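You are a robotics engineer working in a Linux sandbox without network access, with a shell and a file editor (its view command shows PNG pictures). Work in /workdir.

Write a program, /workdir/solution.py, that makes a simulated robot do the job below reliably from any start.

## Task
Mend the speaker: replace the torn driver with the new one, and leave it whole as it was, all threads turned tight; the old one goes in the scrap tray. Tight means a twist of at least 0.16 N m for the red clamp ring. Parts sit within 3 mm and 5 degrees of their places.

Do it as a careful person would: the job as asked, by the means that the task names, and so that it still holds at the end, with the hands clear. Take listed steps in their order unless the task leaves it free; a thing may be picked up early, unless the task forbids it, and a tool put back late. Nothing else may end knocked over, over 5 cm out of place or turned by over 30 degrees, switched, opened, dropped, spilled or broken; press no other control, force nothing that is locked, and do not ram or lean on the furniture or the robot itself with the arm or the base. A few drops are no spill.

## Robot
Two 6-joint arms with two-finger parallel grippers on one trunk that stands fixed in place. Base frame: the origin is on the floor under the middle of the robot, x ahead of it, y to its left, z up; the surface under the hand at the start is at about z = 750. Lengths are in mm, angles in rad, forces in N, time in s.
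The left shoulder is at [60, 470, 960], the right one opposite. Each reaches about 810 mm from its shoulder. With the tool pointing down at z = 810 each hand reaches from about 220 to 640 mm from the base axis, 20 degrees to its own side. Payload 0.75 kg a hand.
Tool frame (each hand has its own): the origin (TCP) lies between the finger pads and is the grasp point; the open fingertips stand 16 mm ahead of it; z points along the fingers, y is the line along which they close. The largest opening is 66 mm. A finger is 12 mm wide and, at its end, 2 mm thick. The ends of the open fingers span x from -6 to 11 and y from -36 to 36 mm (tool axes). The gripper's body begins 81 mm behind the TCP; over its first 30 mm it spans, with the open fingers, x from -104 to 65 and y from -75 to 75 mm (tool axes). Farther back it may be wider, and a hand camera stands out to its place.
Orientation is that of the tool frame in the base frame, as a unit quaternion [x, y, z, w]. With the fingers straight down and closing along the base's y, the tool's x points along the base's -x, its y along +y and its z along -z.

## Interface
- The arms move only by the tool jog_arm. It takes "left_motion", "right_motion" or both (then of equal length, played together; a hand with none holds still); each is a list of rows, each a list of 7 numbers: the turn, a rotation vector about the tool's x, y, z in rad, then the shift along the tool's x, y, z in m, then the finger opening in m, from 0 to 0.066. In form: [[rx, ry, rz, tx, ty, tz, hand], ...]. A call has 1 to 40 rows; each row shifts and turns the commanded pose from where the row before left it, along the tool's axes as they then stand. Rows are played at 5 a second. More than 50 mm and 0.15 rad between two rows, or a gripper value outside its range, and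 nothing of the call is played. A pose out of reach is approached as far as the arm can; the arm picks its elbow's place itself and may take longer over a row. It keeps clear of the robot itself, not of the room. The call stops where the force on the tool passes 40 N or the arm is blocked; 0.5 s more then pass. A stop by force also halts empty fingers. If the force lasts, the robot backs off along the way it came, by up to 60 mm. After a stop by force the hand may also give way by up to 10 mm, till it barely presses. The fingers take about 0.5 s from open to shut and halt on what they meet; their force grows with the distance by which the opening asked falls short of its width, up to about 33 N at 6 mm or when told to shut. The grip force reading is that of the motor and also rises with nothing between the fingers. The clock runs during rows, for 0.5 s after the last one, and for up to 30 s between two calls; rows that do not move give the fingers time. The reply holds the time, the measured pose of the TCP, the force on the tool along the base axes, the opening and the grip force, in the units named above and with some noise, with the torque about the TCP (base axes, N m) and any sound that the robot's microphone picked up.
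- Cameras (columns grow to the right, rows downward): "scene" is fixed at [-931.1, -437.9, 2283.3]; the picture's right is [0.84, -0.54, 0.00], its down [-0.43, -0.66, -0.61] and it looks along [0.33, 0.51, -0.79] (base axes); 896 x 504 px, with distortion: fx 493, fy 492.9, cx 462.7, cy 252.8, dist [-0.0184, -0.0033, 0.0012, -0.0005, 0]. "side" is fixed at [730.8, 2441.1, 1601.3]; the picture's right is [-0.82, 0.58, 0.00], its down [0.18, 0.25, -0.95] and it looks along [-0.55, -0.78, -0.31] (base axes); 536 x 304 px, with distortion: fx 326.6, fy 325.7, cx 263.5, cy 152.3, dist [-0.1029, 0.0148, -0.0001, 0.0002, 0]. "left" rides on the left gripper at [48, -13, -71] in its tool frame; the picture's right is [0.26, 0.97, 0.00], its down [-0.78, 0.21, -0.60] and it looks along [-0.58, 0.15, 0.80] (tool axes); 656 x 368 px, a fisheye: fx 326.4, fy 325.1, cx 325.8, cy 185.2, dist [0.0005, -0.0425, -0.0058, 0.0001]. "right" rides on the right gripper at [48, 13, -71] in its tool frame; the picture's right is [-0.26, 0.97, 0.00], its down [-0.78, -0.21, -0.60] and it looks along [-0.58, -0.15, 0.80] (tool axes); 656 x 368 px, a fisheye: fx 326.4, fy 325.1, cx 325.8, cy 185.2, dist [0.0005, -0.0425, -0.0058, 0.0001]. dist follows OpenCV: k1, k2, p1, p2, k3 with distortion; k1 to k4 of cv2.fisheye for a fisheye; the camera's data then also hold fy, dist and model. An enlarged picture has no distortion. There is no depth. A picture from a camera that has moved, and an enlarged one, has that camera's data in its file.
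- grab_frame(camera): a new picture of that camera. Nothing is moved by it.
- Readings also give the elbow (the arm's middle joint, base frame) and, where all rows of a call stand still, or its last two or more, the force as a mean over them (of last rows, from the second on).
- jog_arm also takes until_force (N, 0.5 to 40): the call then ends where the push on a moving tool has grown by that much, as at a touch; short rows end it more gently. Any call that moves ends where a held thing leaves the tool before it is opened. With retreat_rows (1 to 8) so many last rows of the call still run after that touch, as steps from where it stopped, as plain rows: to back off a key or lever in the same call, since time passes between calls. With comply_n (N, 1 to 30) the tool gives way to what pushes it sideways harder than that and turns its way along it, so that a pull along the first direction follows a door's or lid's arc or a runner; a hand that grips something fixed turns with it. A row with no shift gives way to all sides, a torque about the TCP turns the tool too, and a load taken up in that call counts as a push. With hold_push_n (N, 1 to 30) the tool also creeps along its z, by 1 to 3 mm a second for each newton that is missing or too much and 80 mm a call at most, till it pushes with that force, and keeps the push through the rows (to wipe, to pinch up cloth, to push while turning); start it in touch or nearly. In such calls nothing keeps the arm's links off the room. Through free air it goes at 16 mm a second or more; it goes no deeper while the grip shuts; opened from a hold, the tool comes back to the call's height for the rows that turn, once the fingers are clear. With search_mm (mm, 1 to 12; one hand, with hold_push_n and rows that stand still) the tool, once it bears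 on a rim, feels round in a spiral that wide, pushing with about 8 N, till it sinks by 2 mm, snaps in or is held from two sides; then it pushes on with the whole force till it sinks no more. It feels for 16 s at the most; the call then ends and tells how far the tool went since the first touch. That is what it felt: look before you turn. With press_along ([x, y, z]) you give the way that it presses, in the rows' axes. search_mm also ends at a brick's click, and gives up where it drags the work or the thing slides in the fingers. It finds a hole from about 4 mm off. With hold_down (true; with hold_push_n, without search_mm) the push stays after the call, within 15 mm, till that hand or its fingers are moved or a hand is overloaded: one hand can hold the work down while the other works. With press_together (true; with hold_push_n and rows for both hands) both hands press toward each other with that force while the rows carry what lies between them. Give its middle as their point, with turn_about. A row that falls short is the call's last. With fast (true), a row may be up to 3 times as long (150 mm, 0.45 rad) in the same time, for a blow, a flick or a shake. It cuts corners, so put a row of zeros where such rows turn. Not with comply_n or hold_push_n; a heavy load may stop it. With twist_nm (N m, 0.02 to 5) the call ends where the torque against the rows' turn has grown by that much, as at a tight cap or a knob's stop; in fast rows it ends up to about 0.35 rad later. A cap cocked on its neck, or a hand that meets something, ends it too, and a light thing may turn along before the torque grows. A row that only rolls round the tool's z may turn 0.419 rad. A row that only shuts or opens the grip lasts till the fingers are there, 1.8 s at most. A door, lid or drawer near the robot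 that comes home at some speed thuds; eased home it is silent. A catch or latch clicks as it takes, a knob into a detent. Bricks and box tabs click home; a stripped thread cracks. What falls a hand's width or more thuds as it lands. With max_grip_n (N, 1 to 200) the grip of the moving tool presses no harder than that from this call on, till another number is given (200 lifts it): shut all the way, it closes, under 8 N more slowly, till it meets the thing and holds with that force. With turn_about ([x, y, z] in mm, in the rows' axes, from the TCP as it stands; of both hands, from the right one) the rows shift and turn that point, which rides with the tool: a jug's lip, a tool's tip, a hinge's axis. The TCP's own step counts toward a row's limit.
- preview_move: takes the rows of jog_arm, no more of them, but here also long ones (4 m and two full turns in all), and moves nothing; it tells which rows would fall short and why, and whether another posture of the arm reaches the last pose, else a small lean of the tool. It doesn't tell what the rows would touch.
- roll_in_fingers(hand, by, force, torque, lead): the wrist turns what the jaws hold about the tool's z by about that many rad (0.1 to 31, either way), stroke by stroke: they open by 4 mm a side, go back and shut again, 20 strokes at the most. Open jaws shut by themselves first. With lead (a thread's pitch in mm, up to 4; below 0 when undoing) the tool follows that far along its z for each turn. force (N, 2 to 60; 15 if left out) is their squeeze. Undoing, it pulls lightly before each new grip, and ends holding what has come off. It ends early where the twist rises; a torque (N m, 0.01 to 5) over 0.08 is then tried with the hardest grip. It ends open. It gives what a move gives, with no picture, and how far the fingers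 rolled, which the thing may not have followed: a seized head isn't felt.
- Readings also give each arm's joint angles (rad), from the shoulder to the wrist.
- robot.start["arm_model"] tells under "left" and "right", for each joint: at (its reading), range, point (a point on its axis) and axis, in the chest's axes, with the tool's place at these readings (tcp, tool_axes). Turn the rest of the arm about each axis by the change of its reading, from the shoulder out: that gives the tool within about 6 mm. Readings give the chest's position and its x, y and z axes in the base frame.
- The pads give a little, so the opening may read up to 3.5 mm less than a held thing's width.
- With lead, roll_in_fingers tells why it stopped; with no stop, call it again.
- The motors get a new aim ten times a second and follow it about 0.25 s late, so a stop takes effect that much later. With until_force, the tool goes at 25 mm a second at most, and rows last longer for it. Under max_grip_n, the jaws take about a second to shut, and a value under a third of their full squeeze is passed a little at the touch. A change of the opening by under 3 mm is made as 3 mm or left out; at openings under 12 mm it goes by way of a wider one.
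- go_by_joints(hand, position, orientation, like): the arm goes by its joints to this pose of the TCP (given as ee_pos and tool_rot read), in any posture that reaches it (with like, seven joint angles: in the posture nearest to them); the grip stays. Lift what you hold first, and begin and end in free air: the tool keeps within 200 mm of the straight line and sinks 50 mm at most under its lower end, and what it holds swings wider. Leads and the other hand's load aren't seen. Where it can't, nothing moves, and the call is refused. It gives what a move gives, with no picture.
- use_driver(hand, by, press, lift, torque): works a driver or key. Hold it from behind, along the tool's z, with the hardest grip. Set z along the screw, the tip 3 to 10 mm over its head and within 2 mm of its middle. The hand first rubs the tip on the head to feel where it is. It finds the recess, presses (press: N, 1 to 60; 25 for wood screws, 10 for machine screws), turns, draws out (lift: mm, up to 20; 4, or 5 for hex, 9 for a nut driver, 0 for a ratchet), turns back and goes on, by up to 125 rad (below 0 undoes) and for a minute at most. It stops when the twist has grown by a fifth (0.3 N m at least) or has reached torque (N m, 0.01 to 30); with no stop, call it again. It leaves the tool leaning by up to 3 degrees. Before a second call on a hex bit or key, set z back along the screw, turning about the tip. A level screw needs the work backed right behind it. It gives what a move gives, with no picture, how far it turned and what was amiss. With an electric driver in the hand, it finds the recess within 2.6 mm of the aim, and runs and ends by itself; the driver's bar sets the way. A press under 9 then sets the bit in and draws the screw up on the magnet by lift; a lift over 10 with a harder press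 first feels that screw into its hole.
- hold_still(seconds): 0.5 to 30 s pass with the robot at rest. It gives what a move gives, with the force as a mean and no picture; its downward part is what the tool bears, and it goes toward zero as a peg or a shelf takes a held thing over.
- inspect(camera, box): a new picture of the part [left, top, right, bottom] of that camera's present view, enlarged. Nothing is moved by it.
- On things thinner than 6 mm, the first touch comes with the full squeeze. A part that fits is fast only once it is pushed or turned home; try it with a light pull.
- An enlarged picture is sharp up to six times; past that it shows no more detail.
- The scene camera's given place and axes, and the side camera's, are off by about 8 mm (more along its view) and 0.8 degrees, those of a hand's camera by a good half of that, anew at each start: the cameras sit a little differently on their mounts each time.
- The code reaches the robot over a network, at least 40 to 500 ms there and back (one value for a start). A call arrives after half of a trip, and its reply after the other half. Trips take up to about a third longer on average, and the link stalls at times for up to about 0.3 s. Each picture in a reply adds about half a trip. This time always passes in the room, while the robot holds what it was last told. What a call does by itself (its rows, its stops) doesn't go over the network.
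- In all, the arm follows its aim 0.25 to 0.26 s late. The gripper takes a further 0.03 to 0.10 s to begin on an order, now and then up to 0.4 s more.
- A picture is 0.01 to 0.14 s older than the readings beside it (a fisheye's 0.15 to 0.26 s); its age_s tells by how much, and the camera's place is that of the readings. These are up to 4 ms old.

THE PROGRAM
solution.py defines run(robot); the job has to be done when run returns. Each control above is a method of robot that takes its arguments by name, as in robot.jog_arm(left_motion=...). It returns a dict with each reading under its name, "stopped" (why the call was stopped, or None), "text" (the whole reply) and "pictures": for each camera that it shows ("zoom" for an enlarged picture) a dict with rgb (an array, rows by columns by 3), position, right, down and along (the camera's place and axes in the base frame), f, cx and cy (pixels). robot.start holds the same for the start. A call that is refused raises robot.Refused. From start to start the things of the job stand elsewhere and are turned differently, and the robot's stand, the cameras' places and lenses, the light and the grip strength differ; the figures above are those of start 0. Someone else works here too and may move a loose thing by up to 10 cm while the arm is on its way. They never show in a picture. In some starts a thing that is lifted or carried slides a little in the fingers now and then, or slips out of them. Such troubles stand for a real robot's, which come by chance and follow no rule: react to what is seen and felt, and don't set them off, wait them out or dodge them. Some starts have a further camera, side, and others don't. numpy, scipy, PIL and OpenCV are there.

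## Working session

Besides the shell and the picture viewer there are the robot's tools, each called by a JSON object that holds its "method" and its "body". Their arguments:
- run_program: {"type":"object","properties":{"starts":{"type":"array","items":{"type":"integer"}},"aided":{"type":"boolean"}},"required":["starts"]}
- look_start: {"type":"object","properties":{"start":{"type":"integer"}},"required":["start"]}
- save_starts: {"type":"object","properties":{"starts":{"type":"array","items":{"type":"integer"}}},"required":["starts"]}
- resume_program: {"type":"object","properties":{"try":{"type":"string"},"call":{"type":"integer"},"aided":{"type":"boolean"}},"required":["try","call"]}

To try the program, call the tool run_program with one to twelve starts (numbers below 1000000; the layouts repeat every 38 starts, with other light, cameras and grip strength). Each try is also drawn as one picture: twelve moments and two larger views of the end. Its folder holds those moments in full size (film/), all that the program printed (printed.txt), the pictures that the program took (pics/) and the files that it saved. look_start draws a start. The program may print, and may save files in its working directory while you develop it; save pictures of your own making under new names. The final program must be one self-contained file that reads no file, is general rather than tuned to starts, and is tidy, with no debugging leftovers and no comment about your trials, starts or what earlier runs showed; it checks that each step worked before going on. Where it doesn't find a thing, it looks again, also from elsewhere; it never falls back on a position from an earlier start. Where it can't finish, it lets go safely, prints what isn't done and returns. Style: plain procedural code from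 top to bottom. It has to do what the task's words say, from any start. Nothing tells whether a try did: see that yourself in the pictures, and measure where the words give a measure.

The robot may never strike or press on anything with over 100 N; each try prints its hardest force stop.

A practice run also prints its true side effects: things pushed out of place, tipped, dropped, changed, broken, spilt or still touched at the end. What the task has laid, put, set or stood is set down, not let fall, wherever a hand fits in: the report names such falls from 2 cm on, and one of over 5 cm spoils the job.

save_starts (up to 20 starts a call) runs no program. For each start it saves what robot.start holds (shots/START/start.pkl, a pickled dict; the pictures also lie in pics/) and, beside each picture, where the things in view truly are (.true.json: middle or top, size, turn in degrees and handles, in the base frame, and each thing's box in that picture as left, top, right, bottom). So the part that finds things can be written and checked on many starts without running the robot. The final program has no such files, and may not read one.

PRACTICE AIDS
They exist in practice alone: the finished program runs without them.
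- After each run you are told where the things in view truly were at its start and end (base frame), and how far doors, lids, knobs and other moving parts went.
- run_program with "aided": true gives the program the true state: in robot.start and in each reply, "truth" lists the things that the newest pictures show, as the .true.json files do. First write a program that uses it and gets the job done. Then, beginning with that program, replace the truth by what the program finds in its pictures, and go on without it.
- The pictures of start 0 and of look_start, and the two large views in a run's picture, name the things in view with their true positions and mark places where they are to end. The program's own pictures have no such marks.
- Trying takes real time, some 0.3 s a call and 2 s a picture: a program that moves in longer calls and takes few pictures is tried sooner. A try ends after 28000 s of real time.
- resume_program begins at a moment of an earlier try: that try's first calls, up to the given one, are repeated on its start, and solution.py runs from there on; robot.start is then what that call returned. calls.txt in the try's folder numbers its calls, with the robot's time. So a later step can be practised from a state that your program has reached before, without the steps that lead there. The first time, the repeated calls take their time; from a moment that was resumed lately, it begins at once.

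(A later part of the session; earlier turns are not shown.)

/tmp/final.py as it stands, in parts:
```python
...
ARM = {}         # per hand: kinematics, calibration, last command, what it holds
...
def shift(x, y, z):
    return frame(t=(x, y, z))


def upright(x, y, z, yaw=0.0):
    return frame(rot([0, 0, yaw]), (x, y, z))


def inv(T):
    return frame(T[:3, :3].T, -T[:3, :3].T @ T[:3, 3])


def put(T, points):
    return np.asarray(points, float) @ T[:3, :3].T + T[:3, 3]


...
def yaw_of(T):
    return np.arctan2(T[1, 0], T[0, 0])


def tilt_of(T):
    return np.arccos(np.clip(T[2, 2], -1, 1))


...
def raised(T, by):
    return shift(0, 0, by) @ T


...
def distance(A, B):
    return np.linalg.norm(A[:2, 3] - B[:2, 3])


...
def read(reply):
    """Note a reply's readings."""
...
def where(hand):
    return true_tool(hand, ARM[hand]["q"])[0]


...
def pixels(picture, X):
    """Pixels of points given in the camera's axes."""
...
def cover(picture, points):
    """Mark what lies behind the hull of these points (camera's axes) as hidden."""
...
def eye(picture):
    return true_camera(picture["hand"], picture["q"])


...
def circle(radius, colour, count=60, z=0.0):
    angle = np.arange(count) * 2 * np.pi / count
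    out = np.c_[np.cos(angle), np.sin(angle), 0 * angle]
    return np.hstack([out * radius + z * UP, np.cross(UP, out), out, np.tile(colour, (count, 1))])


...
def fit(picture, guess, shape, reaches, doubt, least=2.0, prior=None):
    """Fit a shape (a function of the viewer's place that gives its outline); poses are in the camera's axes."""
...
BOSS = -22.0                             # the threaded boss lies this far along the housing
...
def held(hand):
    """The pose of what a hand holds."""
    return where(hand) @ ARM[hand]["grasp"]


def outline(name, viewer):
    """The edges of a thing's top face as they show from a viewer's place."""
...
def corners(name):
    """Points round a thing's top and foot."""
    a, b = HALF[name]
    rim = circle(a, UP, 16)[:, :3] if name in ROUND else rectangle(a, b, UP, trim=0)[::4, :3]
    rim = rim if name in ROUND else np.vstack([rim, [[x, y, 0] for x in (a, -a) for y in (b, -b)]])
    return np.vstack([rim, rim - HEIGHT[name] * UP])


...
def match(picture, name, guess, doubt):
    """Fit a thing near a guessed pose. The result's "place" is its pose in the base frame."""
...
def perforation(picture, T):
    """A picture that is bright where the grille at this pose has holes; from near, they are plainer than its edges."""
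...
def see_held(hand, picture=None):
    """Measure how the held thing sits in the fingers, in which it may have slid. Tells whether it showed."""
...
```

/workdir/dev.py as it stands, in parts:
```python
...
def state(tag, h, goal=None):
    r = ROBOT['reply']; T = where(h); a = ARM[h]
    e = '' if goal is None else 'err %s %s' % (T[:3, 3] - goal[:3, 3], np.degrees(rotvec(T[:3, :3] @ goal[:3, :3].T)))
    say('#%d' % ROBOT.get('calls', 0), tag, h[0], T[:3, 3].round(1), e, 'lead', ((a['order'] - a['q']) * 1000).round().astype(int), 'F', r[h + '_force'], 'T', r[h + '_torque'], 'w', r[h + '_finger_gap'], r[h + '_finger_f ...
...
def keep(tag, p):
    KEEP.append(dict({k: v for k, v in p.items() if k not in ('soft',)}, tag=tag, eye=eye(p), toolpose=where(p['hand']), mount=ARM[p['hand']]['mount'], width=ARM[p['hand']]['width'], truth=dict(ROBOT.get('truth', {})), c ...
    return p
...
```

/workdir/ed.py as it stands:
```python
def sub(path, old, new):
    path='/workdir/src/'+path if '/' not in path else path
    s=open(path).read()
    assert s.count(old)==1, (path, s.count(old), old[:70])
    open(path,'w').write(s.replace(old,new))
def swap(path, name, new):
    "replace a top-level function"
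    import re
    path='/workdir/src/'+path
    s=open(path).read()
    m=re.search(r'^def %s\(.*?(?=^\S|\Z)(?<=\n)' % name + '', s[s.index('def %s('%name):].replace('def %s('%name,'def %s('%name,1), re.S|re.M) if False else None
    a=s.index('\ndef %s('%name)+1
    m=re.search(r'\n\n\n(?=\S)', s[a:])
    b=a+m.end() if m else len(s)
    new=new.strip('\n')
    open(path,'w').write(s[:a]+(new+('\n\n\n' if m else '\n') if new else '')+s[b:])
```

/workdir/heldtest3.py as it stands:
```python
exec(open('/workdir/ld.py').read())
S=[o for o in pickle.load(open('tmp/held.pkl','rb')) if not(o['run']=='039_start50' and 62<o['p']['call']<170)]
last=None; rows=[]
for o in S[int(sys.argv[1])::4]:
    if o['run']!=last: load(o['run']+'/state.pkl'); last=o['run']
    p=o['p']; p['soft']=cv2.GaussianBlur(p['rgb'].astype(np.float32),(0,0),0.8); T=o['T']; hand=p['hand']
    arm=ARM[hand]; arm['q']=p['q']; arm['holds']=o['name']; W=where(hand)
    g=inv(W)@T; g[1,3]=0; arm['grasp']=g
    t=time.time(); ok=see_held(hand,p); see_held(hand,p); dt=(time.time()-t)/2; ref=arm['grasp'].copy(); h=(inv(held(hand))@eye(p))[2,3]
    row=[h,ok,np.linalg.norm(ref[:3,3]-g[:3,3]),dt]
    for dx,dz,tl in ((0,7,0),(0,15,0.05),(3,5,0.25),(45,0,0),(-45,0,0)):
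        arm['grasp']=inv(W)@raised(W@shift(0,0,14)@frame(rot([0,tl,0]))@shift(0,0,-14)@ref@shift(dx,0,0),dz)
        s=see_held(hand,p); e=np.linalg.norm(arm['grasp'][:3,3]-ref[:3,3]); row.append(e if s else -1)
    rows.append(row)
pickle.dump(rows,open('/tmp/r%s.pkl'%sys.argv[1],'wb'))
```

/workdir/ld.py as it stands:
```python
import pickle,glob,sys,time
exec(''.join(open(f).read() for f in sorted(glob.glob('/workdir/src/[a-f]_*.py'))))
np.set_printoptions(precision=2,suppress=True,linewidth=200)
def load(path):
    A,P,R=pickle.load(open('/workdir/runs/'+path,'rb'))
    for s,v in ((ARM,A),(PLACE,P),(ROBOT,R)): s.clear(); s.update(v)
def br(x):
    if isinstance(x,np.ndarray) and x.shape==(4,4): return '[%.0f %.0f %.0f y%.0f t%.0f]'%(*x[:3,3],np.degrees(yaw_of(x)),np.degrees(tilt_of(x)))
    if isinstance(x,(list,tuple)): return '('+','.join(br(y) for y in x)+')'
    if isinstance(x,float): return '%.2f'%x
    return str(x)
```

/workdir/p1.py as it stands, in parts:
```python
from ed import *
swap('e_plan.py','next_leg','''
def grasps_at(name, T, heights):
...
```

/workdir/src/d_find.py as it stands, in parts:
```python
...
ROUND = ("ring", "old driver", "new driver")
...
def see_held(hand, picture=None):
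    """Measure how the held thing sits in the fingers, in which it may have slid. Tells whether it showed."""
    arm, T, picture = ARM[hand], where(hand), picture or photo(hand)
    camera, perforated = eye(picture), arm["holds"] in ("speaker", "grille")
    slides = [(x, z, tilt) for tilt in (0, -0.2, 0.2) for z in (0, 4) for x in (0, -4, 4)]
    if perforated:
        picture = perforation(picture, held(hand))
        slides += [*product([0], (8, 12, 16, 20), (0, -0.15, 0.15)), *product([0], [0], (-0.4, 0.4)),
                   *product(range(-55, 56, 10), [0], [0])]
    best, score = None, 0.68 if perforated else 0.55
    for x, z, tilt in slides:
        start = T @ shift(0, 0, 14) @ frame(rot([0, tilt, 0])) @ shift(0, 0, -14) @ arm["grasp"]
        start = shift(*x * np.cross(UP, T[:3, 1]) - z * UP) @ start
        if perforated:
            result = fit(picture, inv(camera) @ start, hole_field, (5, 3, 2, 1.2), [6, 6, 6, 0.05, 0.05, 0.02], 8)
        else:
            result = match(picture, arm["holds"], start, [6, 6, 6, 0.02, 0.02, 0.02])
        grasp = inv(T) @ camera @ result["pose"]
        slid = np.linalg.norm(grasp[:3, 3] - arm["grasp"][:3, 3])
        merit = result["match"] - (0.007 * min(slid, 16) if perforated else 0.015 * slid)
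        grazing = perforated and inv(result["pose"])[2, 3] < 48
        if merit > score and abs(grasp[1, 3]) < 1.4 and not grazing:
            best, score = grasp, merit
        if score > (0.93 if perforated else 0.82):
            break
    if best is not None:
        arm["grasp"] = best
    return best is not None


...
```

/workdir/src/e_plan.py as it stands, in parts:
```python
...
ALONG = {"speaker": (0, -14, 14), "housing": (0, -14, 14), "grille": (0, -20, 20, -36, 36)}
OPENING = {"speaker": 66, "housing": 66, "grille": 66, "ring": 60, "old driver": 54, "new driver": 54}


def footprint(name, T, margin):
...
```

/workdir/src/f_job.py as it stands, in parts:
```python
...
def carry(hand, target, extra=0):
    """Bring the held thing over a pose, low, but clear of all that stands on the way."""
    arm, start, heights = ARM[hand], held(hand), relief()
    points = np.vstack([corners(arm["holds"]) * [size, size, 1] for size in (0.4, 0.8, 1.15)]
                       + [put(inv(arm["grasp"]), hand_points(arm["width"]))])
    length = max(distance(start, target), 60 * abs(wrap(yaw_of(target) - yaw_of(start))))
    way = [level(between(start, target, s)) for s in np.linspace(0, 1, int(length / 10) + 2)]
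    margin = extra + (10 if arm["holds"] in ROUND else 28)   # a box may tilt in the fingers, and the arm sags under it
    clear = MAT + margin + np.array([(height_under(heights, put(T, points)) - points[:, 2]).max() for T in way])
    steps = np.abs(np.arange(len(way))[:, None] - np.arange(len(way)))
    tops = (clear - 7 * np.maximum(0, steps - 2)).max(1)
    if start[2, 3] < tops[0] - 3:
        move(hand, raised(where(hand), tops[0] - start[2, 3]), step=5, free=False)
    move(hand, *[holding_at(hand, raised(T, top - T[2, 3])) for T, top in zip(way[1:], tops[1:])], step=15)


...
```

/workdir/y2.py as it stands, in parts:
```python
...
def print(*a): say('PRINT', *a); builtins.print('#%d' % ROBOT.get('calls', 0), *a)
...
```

View /tmp/m.png

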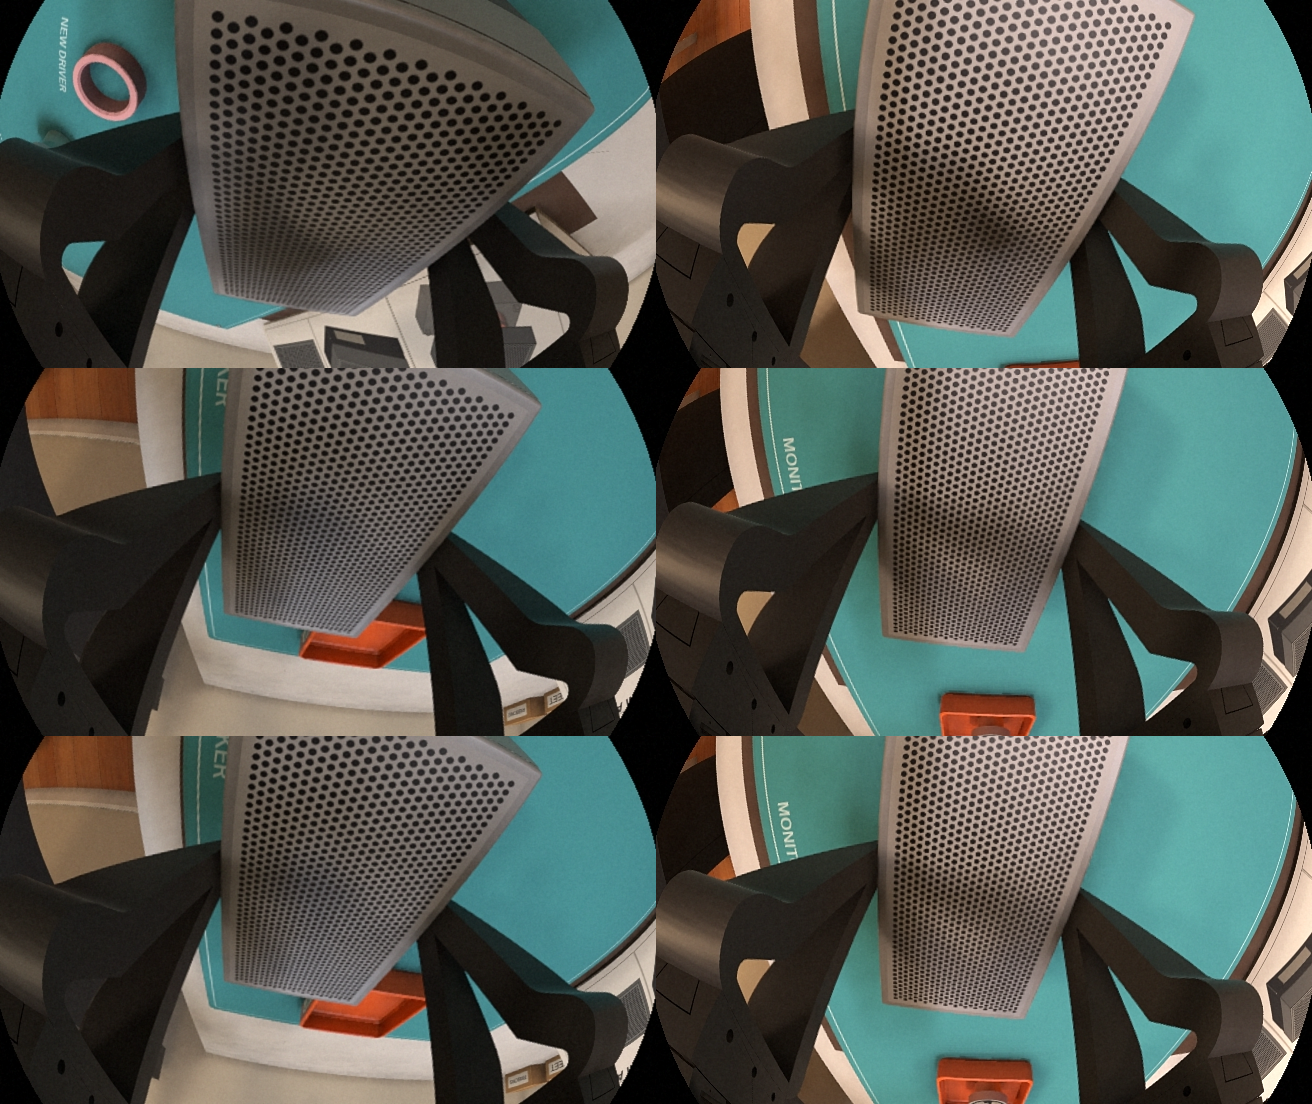

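```bash
cd /workdir && cat > t6.py <<'EOF'
exec(open('/workdir/ld.py').read())
for run,ids,g0 in (('054_start141',(19,20,21,22,23),19),('054_start145',(96,97,98,99,100),96)):
    load(run+'/state.pkl'); K=pickle.load(open('runs/%s/keep.pkl'%run,'rb'))
    def prep(i):
        p=K[i]; p['soft']=cv2.GaussianBlur(p['rgb'].astype(np.float32),(0,0),0.8); return p
    p=prep(g0); hand=p['hand']; arm=ARM[hand]; arm['q']=p['q']; W=where(hand)
    t=p['truth']['grey speaker grille']; T=upright(t['centre'][0],t['centre'][1],813,np.radians(t['yaw']))
    T[:2,3]+= (0,3) if '141' in run else (-6.5,1.3)
    g=inv(W)@T; g[1,3]=0; print(run,'grasp',g[:3,3],'lean',np.degrees(tilt_of(W)))
    for i in ids:
        p=prep(i); arm['q']=p['q']; arm['holds']='speaker'; arm['grasp']=g.copy(); W=where(hand); cam=eye(p)
        pp=perforation(p,held(hand)); out=[]
        for z in range(0,33,4):
            r=fit(pp,inv(cam)@raised(W@g,-z),hole_field,(5,3,2,1.2),[6,6,6,0.05,0.05,0.02],8)
            gg=inv(W)@cam@r['pose']; out.append('%d:%.2f dz%.0f y%.1f h%.0f'%(z,r['match'],(W@g)[2,3]-(cam@r['pose'])[2,3],gg[1,3],inv(r['pose'])[2,3]))
        print(i,' | '.join(out))
EOF
python t6.py
```

```text
054_start141 grasp [ -6.35   0.   -18.7 ] lean 162.7383701290309
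19 0:0.73 dz-1 y0.5 h33 | 4:0.81 dz-1 y0.2 h33 | 8:0.53 dz5 y-1.7 h40 | 12:0.53 dz9 y-3.2 h44 | 16:0.47 dz14 y-4.9 h49 | 20:0.14 dz21 y-0.0 h56 | 24:0.00 dz24 y0.0 h58 | 28:0.00 dz28 y0.0 h62 | 32:0.00 dz32 y0.0 h66
20 0:0.32 dz-6 y-1.7 h29 | 4:0.26 dz1 y1.4 h37 | 8:0.59 dz12 y-1.7 h47 | 12:0.58 dz12 y-1.8 h47 | 16:0.62 dz17 y1.3 h51 | 20:0.51 dz21 y0.4 h56 | 24:0.53 dz21 y0.4 h56 | 28:0.35 dz27 y-0.7 h62 | 32:0.31 dz32 y-1.7 h67
21 0:0.24 dz-4 y-2.5 h31 | 4:0.26 dz5 y0.5 h40 | 8:0.51 dz12 y-1.6 h47 | 12:0.65 dz16 y1.3 h51 | 16:0.66 dz17 y1.3 h51 | 20:0.47 dz21 y0.4 h56 | 24:0.51 dz21 y0.4 h56 | 28:0.35 dz27 y-0.8 h62 | 32:0.31 dz31 y-1.7 h67
22 0:0.25 dz-2 y2.5 h32 | 4:0.22 dz2 y1.3 h38 | 8:0.59 dz13 y-1.7 h46 | 12:0.60 dz13 y-1.7 h47 | 16:0.61 dz17 y1.3 h51 | 20:0.54 dz21 y0.4 h55 | 24:0.53 dz21 y0.4 h56 | 28:0.53 dz22 y0.4 h56 | 32:0.23 dz31 y-1.6 h67
23 0:0.27 dz-5 y3.3 h29 | 4:0.23 dz5 y0.5 h39 | 8:0.64 dz13 y-1.8 h46 | 12:0.64 dz13 y-1.8 h46 | 16:0.73 dz17 y1.3 h51 | 20:0.60 dz21 y0.4 h55 | 24:0.60 dz21 y0.4 h55 | 28:0.62 dz21 y0.3 h55 | 32:0.27 dz31 y-1.5 h66
054_start145 grasp [  2.57   0.   -19.65] lean 179.8316470402448
96 0:0.84 dz-1 y-0.3 h58 | 4:0.84 dz-1 y-0.3 h58 | 8:0.85 dz-1 y-0.3 h58 | 12:0.26 dz11 y-3.2 h70 | 16:0.24 dz15 y-4.1 h74 | 20:0.00 dz20 y-0.0 h79 | 24:0.00 dz24 y-0.0 h83 | 28:0.00 dz28 y-0.0 h87 | 32:0.00 dz32 y-0.0 h91
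97 0:0.08 dz1 y2.5 h59 | 4:0.13 dz10 y0.7 h69 | 8:0.17 dz14 y-0.1 h73 | 12:0.26 dz15 y0.2 h73 | 16:0.24 dz16 y-0.0 h74 | 20:0.24 dz18 y-0.1 h77 | 24:0.29 dz24 y-1.3 h82 | 28:0.28 dz25 y-1.5 h84 | 32:0.23 dz29 y1.5 h89
98 0:0.09 dz1 y2.4 h59 | 4:0.11 dz8 y0.8 h66 | 8:0.17 dz14 y-0.2 h72 | 12:0.27 dz15 y0.1 h73 | 16:0.25 dz17 y0.1 h76 | 20:0.25 dz18 y0.0 h77 | 24:0.30 dz24 y-1.4 h82 | 28:0.27 dz24 y-1.1 h83 | 32:0.26 dz28 y1.3 h88
99 0:0.08 dz1 y1.2 h60 | 4:0.12 dz3 y2.4 h62 | 8:0.19 dz13 y-1.5 h73 | 12:0.23 dz17 y-0.0 h75 | 16:0.30 dz18 y1.2 h75 | 20:0.28 dz21 y1.4 h79 | 24:0.26 dz26 y0.8 h86 | 28:0.26 dz27 y0.9 h87 | 32:0.26 dz28 y1.1 h88
100 0:0.13 dz1 y2.6 h60 | 4:0.14 dz8 y1.2 h66 | 8:0.24 dz15 y-0.1 h73 | 12:0.24 dz16 y0.1 h74 | 16:0.34 dz17 y1.3 h74 | 20:0.28 dz21 y1.0 h79 | 24:0.66 dz23 y0.2 h85 | 28:0.63 dz25 y0.9 h87 | 32:0.26 dz27 y0.4 h86
```

```bash
cd /workdir && cat >> t6.py <<'EOF'
    for i,z in (((20,21),(22,21)) if '141' in run else ((97,24),(100,24))):
        p=prep(i); arm['q']=p['q']; W=where(hand); cam=eye(p)
        pp=perforation(p,W@g); r=fit(pp,inv(cam)@raised(W@g,-z),hole_field,(5,3,2,1.2),[6,6,6,0.05,0.05,0.02],8)
        im=np.uint8(0.5*np.clip(pp['soft'],0,255)+0.5*p['rgb'][...,::-1])
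        for u in pixels(p,put(r['pose'],r['outline'][:,:3])): cv2.circle(im,(int(u[0]),int(u[1])),1,(0,255,255),-1)
        IMS=globals().get('IMS',[])+[im]
cv2.imwrite('/tmp/m.png',np.hstack([np.vstack(IMS[:2]),np.vstack(IMS[2:])]))
EOF
python t6.py >/dev/null
```

```text
(no output)
```

View /tmp/m.png

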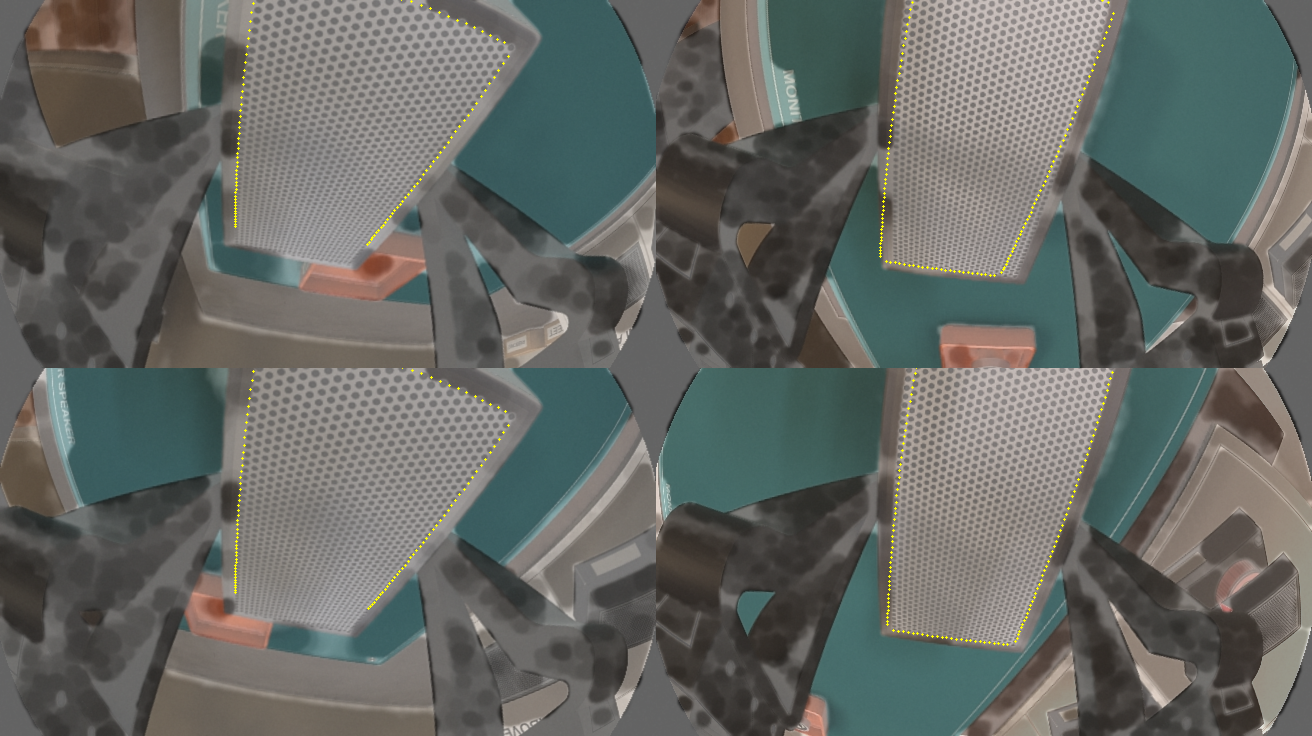

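```bash
cd /workdir && cat > t7.py <<'EOF'
exec(open('/workdir/ld.py').read())
for run,ids,g0 in (('054_start141',(20,21,22,23),19),('054_start145',(97,98,99,100),96)):
    load(run+'/state.pkl'); K=pickle.load(open('runs/%s/keep.pkl'%run,'rb'))
    def prep(i):
        p=K[i]; p['soft']=cv2.GaussianBlur(p['rgb'].astype(np.float32),(0,0),0.8); return p
    p=prep(g0); hand=p['hand']; arm=ARM[hand]; arm['q']=p['q']; W=where(hand)
    t=p['truth']['grey speaker grille']; T=upright(t['centre'][0],t['centre'][1],813,np.radians(t['yaw']))
    T[:2,3]+= (0,3) if '141' in run else (-6.5,1.3)
    g=inv(W)@T; g[1,3]=0
    for i in ids:
        p=prep(i); arm['q']=p['q']; arm['holds']='speaker'; arm['grasp']=g.copy(); W=where(hand); cam=eye(p)
        if len(sys.argv)>1:
            out=[]
            for z in range(12,29,4):
                pp=perforation(p,raised(W@g,-z))
                r=fit(pp,inv(cam)@raised(W@g,-z),hole_field,(5,3,2,1.2),[6,6,6,0.05,0.05,0.05],8)
                gg=inv(W)@cam@r['pose']; out.append('%d:%.2f dz%.0f y%.1f'%(z,r['match'],(W@g)[2,3]-(cam@r['pose'])[2,3],gg[1,3]))
                r=match(p,'speaker',raised(W@g,-z),[6,6,6,0.05,0.05,0.05])
                gg=inv(W)@cam@r['pose']; out[-1]+=' (rim %.2f dz%.0f y%.1f)'%(r['match'],(W@g)[2,3]-(cam@r['pose'])[2,3],gg[1,3])
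            print(i,' | '.join(out))
        else:
            t0=time.time(); print(i,see_held(hand,p),br(held(hand)),p['truth']['grey speaker grille']['foot_top_z'],p['truth']['grey speaker grille']['yaw'],'%.1f'%(time.time()-t0))
EOF
python t7.py 1
```

```text
20 12:0.69 dz17 y1.3 (rim 0.59 dz6 y0.2) | 16:0.72 dz19 y0.9 (rim 0.61 dz16 y-3.6) | 20:0.80 dz21 y0.5 (rim 0.64 dz22 y0.4) | 24:0.78 dz21 y0.5 (rim 0.63 dz22 y0.4) | 28:0.89 dz21 y0.5 (rim 0.64 dz28 y-1.4)
21 12:0.69 dz17 y1.3 (rim 0.00 dz11 y-1.7) | 16:0.68 dz19 y0.8 (rim 0.57 dz16 y-4.3) | 20:0.77 dz21 y0.5 (rim 0.63 dz21 y-0.2) | 24:0.78 dz21 y0.4 (rim 0.65 dz22 y0.3) | 28:0.89 dz21 y0.4 (rim 0.66 dz28 y-1.4)
22 12:0.59 dz14 y-0.3 (rim 0.00 dz9 y0.2) | 16:0.65 dz19 y0.9 (rim 0.65 dz22 y0.3) | 20:0.80 dz21 y0.5 (rim 0.64 dz22 y0.3) | 24:0.79 dz21 y0.5 (rim 0.64 dz22 y0.3) | 28:0.93 dz21 y0.5 (rim 0.59 dz29 y-0.6)
23 12:0.63 dz13 y-1.7 (rim 0.85 dz22 y0.3) | 16:0.85 dz17 y1.3 (rim 0.86 dz22 y0.3) | 20:0.79 dz21 y0.5 (rim 0.86 dz22 y0.3) | 24:0.78 dz21 y0.5 (rim 0.86 dz22 y0.3) | 28:0.91 dz21 y0.4 (rim 0.64 dz28 y-1.6)
97 12:0.26 dz15 y0.2 (rim 0.90 dz23 y-0.3) | 16:0.24 dz16 y-0.1 (rim 0.90 dz23 y-0.3) | 20:0.85 dz23 y0.1 (rim 0.89 dz23 y-0.3) | 24:0.98 dz23 y-0.2 (rim 0.89 dz23 y-0.3) | 28:0.98 dz23 y-0.2 (rim 0.38 dz27 y0.8)
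98 12:0.27 dz15 y-0.1 (rim 0.85 dz23 y-0.4) | 16:0.25 dz18 y-0.5 (rim 0.87 dz23 y-0.4) | 20:0.85 dz23 y0.0 (rim 0.86 dz23 y-0.4) | 24:0.97 dz23 y-0.2 (rim 0.86 dz23 y-0.4) | 28:0.97 dz23 y-0.2 (rim 0.39 dz28 y0.5)
99 12:0.46 dz17 y0.7 (rim 0.00 dz10 y-0.7) | 16:0.98 dz23 y-0.2 (rim 0.43 dz21 y1.6) | 20:0.98 dz23 y-0.2 (rim 0.75 dz23 y-0.5) | 24:0.99 dz23 y-0.2 (rim 0.77 dz23 y-0.5) | 28:0.99 dz23 y-0.2 (rim 0.34 dz31 y1.3)
100 12:0.25 dz15 y0.1 (rim 0.00 dz11 y-0.1) | 16:0.98 dz22 y-0.2 (rim 0.78 dz23 y-0.2) | 20:1.00 dz22 y-0.2 (rim 0.78 dz23 y-0.2) | 24:1.00 dz22 y-0.2 (rim 0.78 dz23 y-0.2) | 28:0.99 dz22 y-0.2 (rim 0.40 dz28 y0.1)
```

```bash
cd /workdir && cat > p2.py <<'EOF'
from ed import *
sub('d_find.py','''        picture = perforation(picture, held(hand))
        slides += [*product([0], (8, 12, 16, 20), (0, -0.15, 0.15)), *product([0], [0], (-0.4, 0.4)),
''','''        fields = [perforation(picture, raised(held(hand), -z)) for z in (0, 15, 30)]
        slides += [*product([0], (8, 12, 16, 20, 25), (0, -0.15, 0.15)), *product([0], [0], (-0.4, 0.4)),
''')
sub('d_find.py','''            result = fit(picture, inv(camera) @ start, hole_field, (5, 3, 2, 1.2), [6, 6, 6, 0.05, 0.05, 0.02], 8)
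''','''            doubt = [6, 6, 6, 0.05, 0.05, 0.02 + z / 700]
            result = fit(fields[z // 10], inv(camera) @ start, hole_field, (5, 3, 2, 1.2), doubt, 8)
''')
sub('f_job.py','''    margin = extra + (10 if arm["holds"] in ROUND else 28)   # a box may tilt in the fingers, and the arm sags under it
''','''    margin = extra + LEEWAY.get(arm["holds"], 10)
''')
sub('e_plan.py','''OPENING = {"speaker": 66, "housing": 66, "grille": 66, "ring": 60, "old driver": 54, "new driver": 54}
''','''OPENING = {"speaker": 66, "housing": 66, "grille": 66, "ring": 60, "old driver": 54, "new driver": 54}
LEEWAY = {"speaker": 35, "housing": 28, "grille": 28}   # room under a carried box, which may tilt or slide down
''')
EOF
(python heldtest3.py 0; cp /tmp/r0.pkl /tmp/r0_old.pkl) & (python heldtest3.py 1; cp /tmp/r1.pkl /tmp/r1_old.pkl); wait; python p2.py; python t7.py;  python heldtest3.py 0 & python heldtest3.py 1; wait; python - <<'EOF'
import pickle,numpy as np
for tag in ('_old',''):
    R=np.array(pickle.load(open('/tmp/r0%s.pkl'%tag,'rb'))+pickle.load(open('/tmp/r1%s.pkl'%tag,'rb')),float)
    for lo,hi in ((0,48),(48,200)):
        r=R[(R[:,0]>=lo)&(R[:,0]<hi)]
        print(tag,lo,len(r),'seen',r[:,1].mean().round(2),'off>5',((r[:,2]>5)&(r[:,1]>0)).sum(),'dt',r[:,3].mean().round(2),[(int((c<0).sum()),int((c>3).sum())) for c in r[:,4:].T])
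EOF
```

```text
20 True [342 -64 815 y-90 t1] [789.0, 815.0] -89.0 0.8
21 True [342 -64 813 y-90 t1] [787.0, 813.0] -90.0 0.8
22 True [451 -18 829 y-90 t1] [804.0, 830.0] -90.0 0.8
23 True [451 -19 812 y-90 t1] [787.0, 813.0] -90.0 0.7
97 True [396 35 815 y-96 t2] [787.0, 815.0] -97.0 0.8
98 True [398 33 814 y-96 t1] [787.0, 814.0] -97.0 0.7
99 True [514 120 825 y-79 t1] [796.0, 825.0] -80.0 0.8
100 True [515 119 814 y-79 t0] [787.0, 814.0] -80.0 0.8
_old 0 34 seen 0.0 off>5 0 dt 0.82 [(34, 0), (34, 0), (34, 0), (34, 0), (34, 0)]
_old 48 66 seen 0.95 off>5 11 dt 0.34 [(7, 0), (12, 1), (8, 0), (4, 1), (5, 0)]
 0 34 seen 0.0 off>5 0 dt 0.9 [(33, 0), (32, 2), (34, 0), (34, 0), (34, 0)]
 48 66 seen 0.95 off>5 11 dt 0.4 [(3, 0), (3, 0), (8, 0), (4, 1), (5, 0)]
```

```bash
cd /workdir && cat > t8.py <<'EOF'
exec(open('/workdir/ld.py').read())
import re,os
rows=[]
runs=sorted(glob.glob('runs/0[345]*/log.txt'))[int(sys.argv[1])::2]
for f in runs:
    L=open(f).read()
    if not os.path.exists(f[:-7]+'keep.pkl'): continue
    m=re.search(r'>> lifts_off (\w+)\n(?:.*\n){0,2}?\s+detect ring pic (\d+) [\d.]+ [\d.]+ \[([-\d.]+) ([-\d.]+) ([-\d.]+)',L)
    hs=[x for x in re.finditer(r'detect housing pic (\d+) [\d.]+ [\d.]+ \[([-\d.]+) ([-\d.]+) ([-\d.]+) y([-\d]+)',L) if m and x.start()<m.start()]
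    if not m or not hs: continue
    load(f[5:-7]+'state.pkl'); K=pickle.load(open(f[:-7]+'keep.pkl','rb')); i=int(m[2])
    h=hs[-1]; H=upright(float(h[2]),float(h[3]),float(h[4]),np.radians(float(h[5])))
    R=upright(float(m[3]),float(m[4]),float(m[5]))
    p=K[i]; p['soft']=cv2.GaussianBlur(p['rgb'].astype(np.float32),(0,0),0.8)
    cam=p['eye']; p=dict(p,hidden=p['hidden'].copy()); cover(p,put(inv(cam)@R,corners('ring')))
    ms=[fit(p,inv(cam)@raised(H,up),lambda v:outline('housing',v),(4,2,1),[3,3,1,0.01,0.01,0.05],1.5) for up in range(-24,29,4)]
    M=np.array([r['match'] for r in ms])
    print(f[5:-8],'shown %.2f'%ms[6]['shown'],'stay %.2f'%M[6:8].max(),'up %.2f'%M[9:].max(),'| as if lifted: wrong %.2f'%M[:4].max(), 'off %.1f'%distance(R,H@shift(BOSS,0,0)))
EOF
(python t8.py 0 > /tmp/a0 & python t8.py 1 > /tmp/a1; wait); cat /tmp/a0 /tmp/a1 | sort -k5 -n | head -14; cat /tmp/a0 /tmp/a1 | awk '{print $5-$7}' | sort -n | head -8 | tr '\n' ' '; echo; cat /tmp/a0 /tmp/a1 | awk '{print $5-$13}' | sort -n | head -8 | tr '\n' ' '; cat /tmp/a0 /tmp/a1 | wc -l;  cat /tmp/a0 /tmp/a1 | sort -k7 -n | tail -4
```

```text
036_start27 shown 0.66 stay 0.05 up 0.72 | as if lifted: wrong 0.10 off 8.6
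039_start45 shown 0.48 stay 0.09 up 0.09 | as if lifted: wrong 0.00 off 14.8
039_start46 shown 0.58 stay 0.09 up 0.24 | as if lifted: wrong 0.92 off 4.9
038_start8 shown 0.00 stay 0.10 up 0.64 | as if lifted: wrong 0.13 off 10.2
039_start41 shown 0.00 stay 0.14 up 0.65 | as if lifted: wrong 0.68 off 13.8
054_start144 shown 0.44 stay 0.15 up 0.15 | as if lifted: wrong 0.06 off 8.0
031_start8 shown 0.00 stay 0.22 up 0.55 | as if lifted: wrong 0.06 off 13.7
034_start23 shown 0.61 stay 0.23 up 0.06 | as if lifted: wrong 0.86 off 7.1
046_start101 shown 0.56 stay 0.27 up 0.00 | as if lifted: wrong 0.25 off 6.9
054_start140 shown 0.42 stay 0.31 up 0.67 | as if lifted: wrong 0.08 off 3.8
031_start10 shown 0.58 stay 0.37 up 0.60 | as if lifted: wrong 0.00 off 11.0
034_start17 shown 0.61 stay 0.37 up 0.17 | as if lifted: wrong 0.91 off 5.9
051_start123 shown 0.43 stay 0.38 up 0.27 | as if lifted: wrong 0.26 off 4.0
046_start104 shown 0.65 stay 0.50 up 0.73 | as if lifted: wrong 0.06 off 6.8
-0.67 -0.54 -0.51 -0.36 -0.33 -0.23 -0.23 -0.17 
-0.83 -0.63 -0.54 -0.54 -0.05 -0.04 -0.03 -0.02 96
038_start36 shown 0.35 stay 1.00 up 0.94 | as if lifted: wrong 0.49 off 3.3
049_start112 shown 0.32 stay 1.00 up 0.94 | as if lifted: wrong 0.48 off 4.1
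054_start143 shown 0.39 stay 1.00 up 0.94 | as if lifted: wrong 0.45 off 4.0
036_start26 shown 0.39 stay 1.00 up 0.96 | as if lifted: wrong 0.45 off 2.0
```

```bash
cd /workdir && python - <<'EOF'
s=open('t8.py').read()
a=s.index("    ms=[fit(")
s=s[:a]+'''    def shape(v):
        e=outline('housing',v+[BOSS,0,0]); e[:,0]-=BOSS; return e
    def m_at(up):
        return max(fit(p,inv(cam)@upright(*R[:2,3],H[2,3]+up,yaw_of(H)+t),shape,(3,2,1),[1,1,0.5,0.005,0.005,0.05],1.5)['match'] for t in (0,-0.08,0.08))
    M={up:m_at(up) for up in (0,12,20,-12,-20)}
    print(f[5:-8],'x x stay %.2f'%M[0],'up %.2f'%max(M[12],M[20]),'| as if lifted: wrong %.2f'%max(M[-12],M[-20]),'%.2f %.2f'%(M[12],M[20]))
'''
open('t8.py','w').write(s)
EOF
(python t8.py 0 > /tmp/a0 & python t8.py 1 > /tmp/a1; wait); cat /tmp/a0 /tmp/a1 | sort -k5 -n | head -10; cat /tmp/a0 /tmp/a1 | awk '{print $5-$7}' | sort -n | head -12 | tr '\n' ' '; echo; cat /tmp/a0 /tmp/a1 | awk '{print $5-$13}' | sort -n | head -12 | tr '\n' ' '; echo;  cat /tmp/a0 /tmp/a1 | sort -k7 -n | tail -6
```

```text
051_start123 x x stay 0.20 up 0.22 | as if lifted: wrong 0.26 0.22 0.00
034_start24 x x stay 0.55 up 0.42 | as if lifted: wrong 0.00 0.42 0.39
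038_start37 x x stay 0.65 up 0.24 | as if lifted: wrong 0.28 0.20 0.24
037_start37 x x stay 0.70 up 0.40 | as if lifted: wrong 0.21 0.14 0.40
046_start105 x x stay 0.75 up 0.45 | as if lifted: wrong 0.26 0.43 0.45
052_start52 x x stay 0.77 up 0.24 | as if lifted: wrong 0.22 0.17 0.24
036_start29 x x stay 0.79 up 0.34 | as if lifted: wrong 0.38 0.34 0.18
034_start9 x x stay 0.80 up 0.25 | as if lifted: wrong 0.23 0.25 0.23
038_start6 x x stay 0.81 up 0.33 | as if lifted: wrong 0.42 0.33 0.33
039_start39 x x stay 0.82 up 0.19 | as if lifted: wrong 0.31 0.19 0.00
-0.02 0.09 0.13 0.22 0.3 0.3 0.3 0.32 0.33 0.33 0.35 0.37 
-0.06 0.01 0.04 0.08 0.15 0.26 0.28 0.29 0.3 0.3 0.31 0.33 
049_start112 x x stay 1.00 up 0.61 | as if lifted: wrong 0.47 0.17 0.61
052_start114 x x stay 1.00 up 0.65 | as if lifted: wrong 0.49 0.65 0.35
051_start114 x x stay 1.00 up 0.67 | as if lifted: wrong 0.49 0.67 0.14
054_start140 x x stay 1.00 up 0.67 | as if lifted: wrong 0.47 0.38 0.67
046_start102 x x stay 0.98 up 0.76 | as if lifted: wrong 0.45 0.76 0.31
054_start143 x x stay 1.00 up 0.91 | as if lifted: wrong 0.45 0.90 0.91
```

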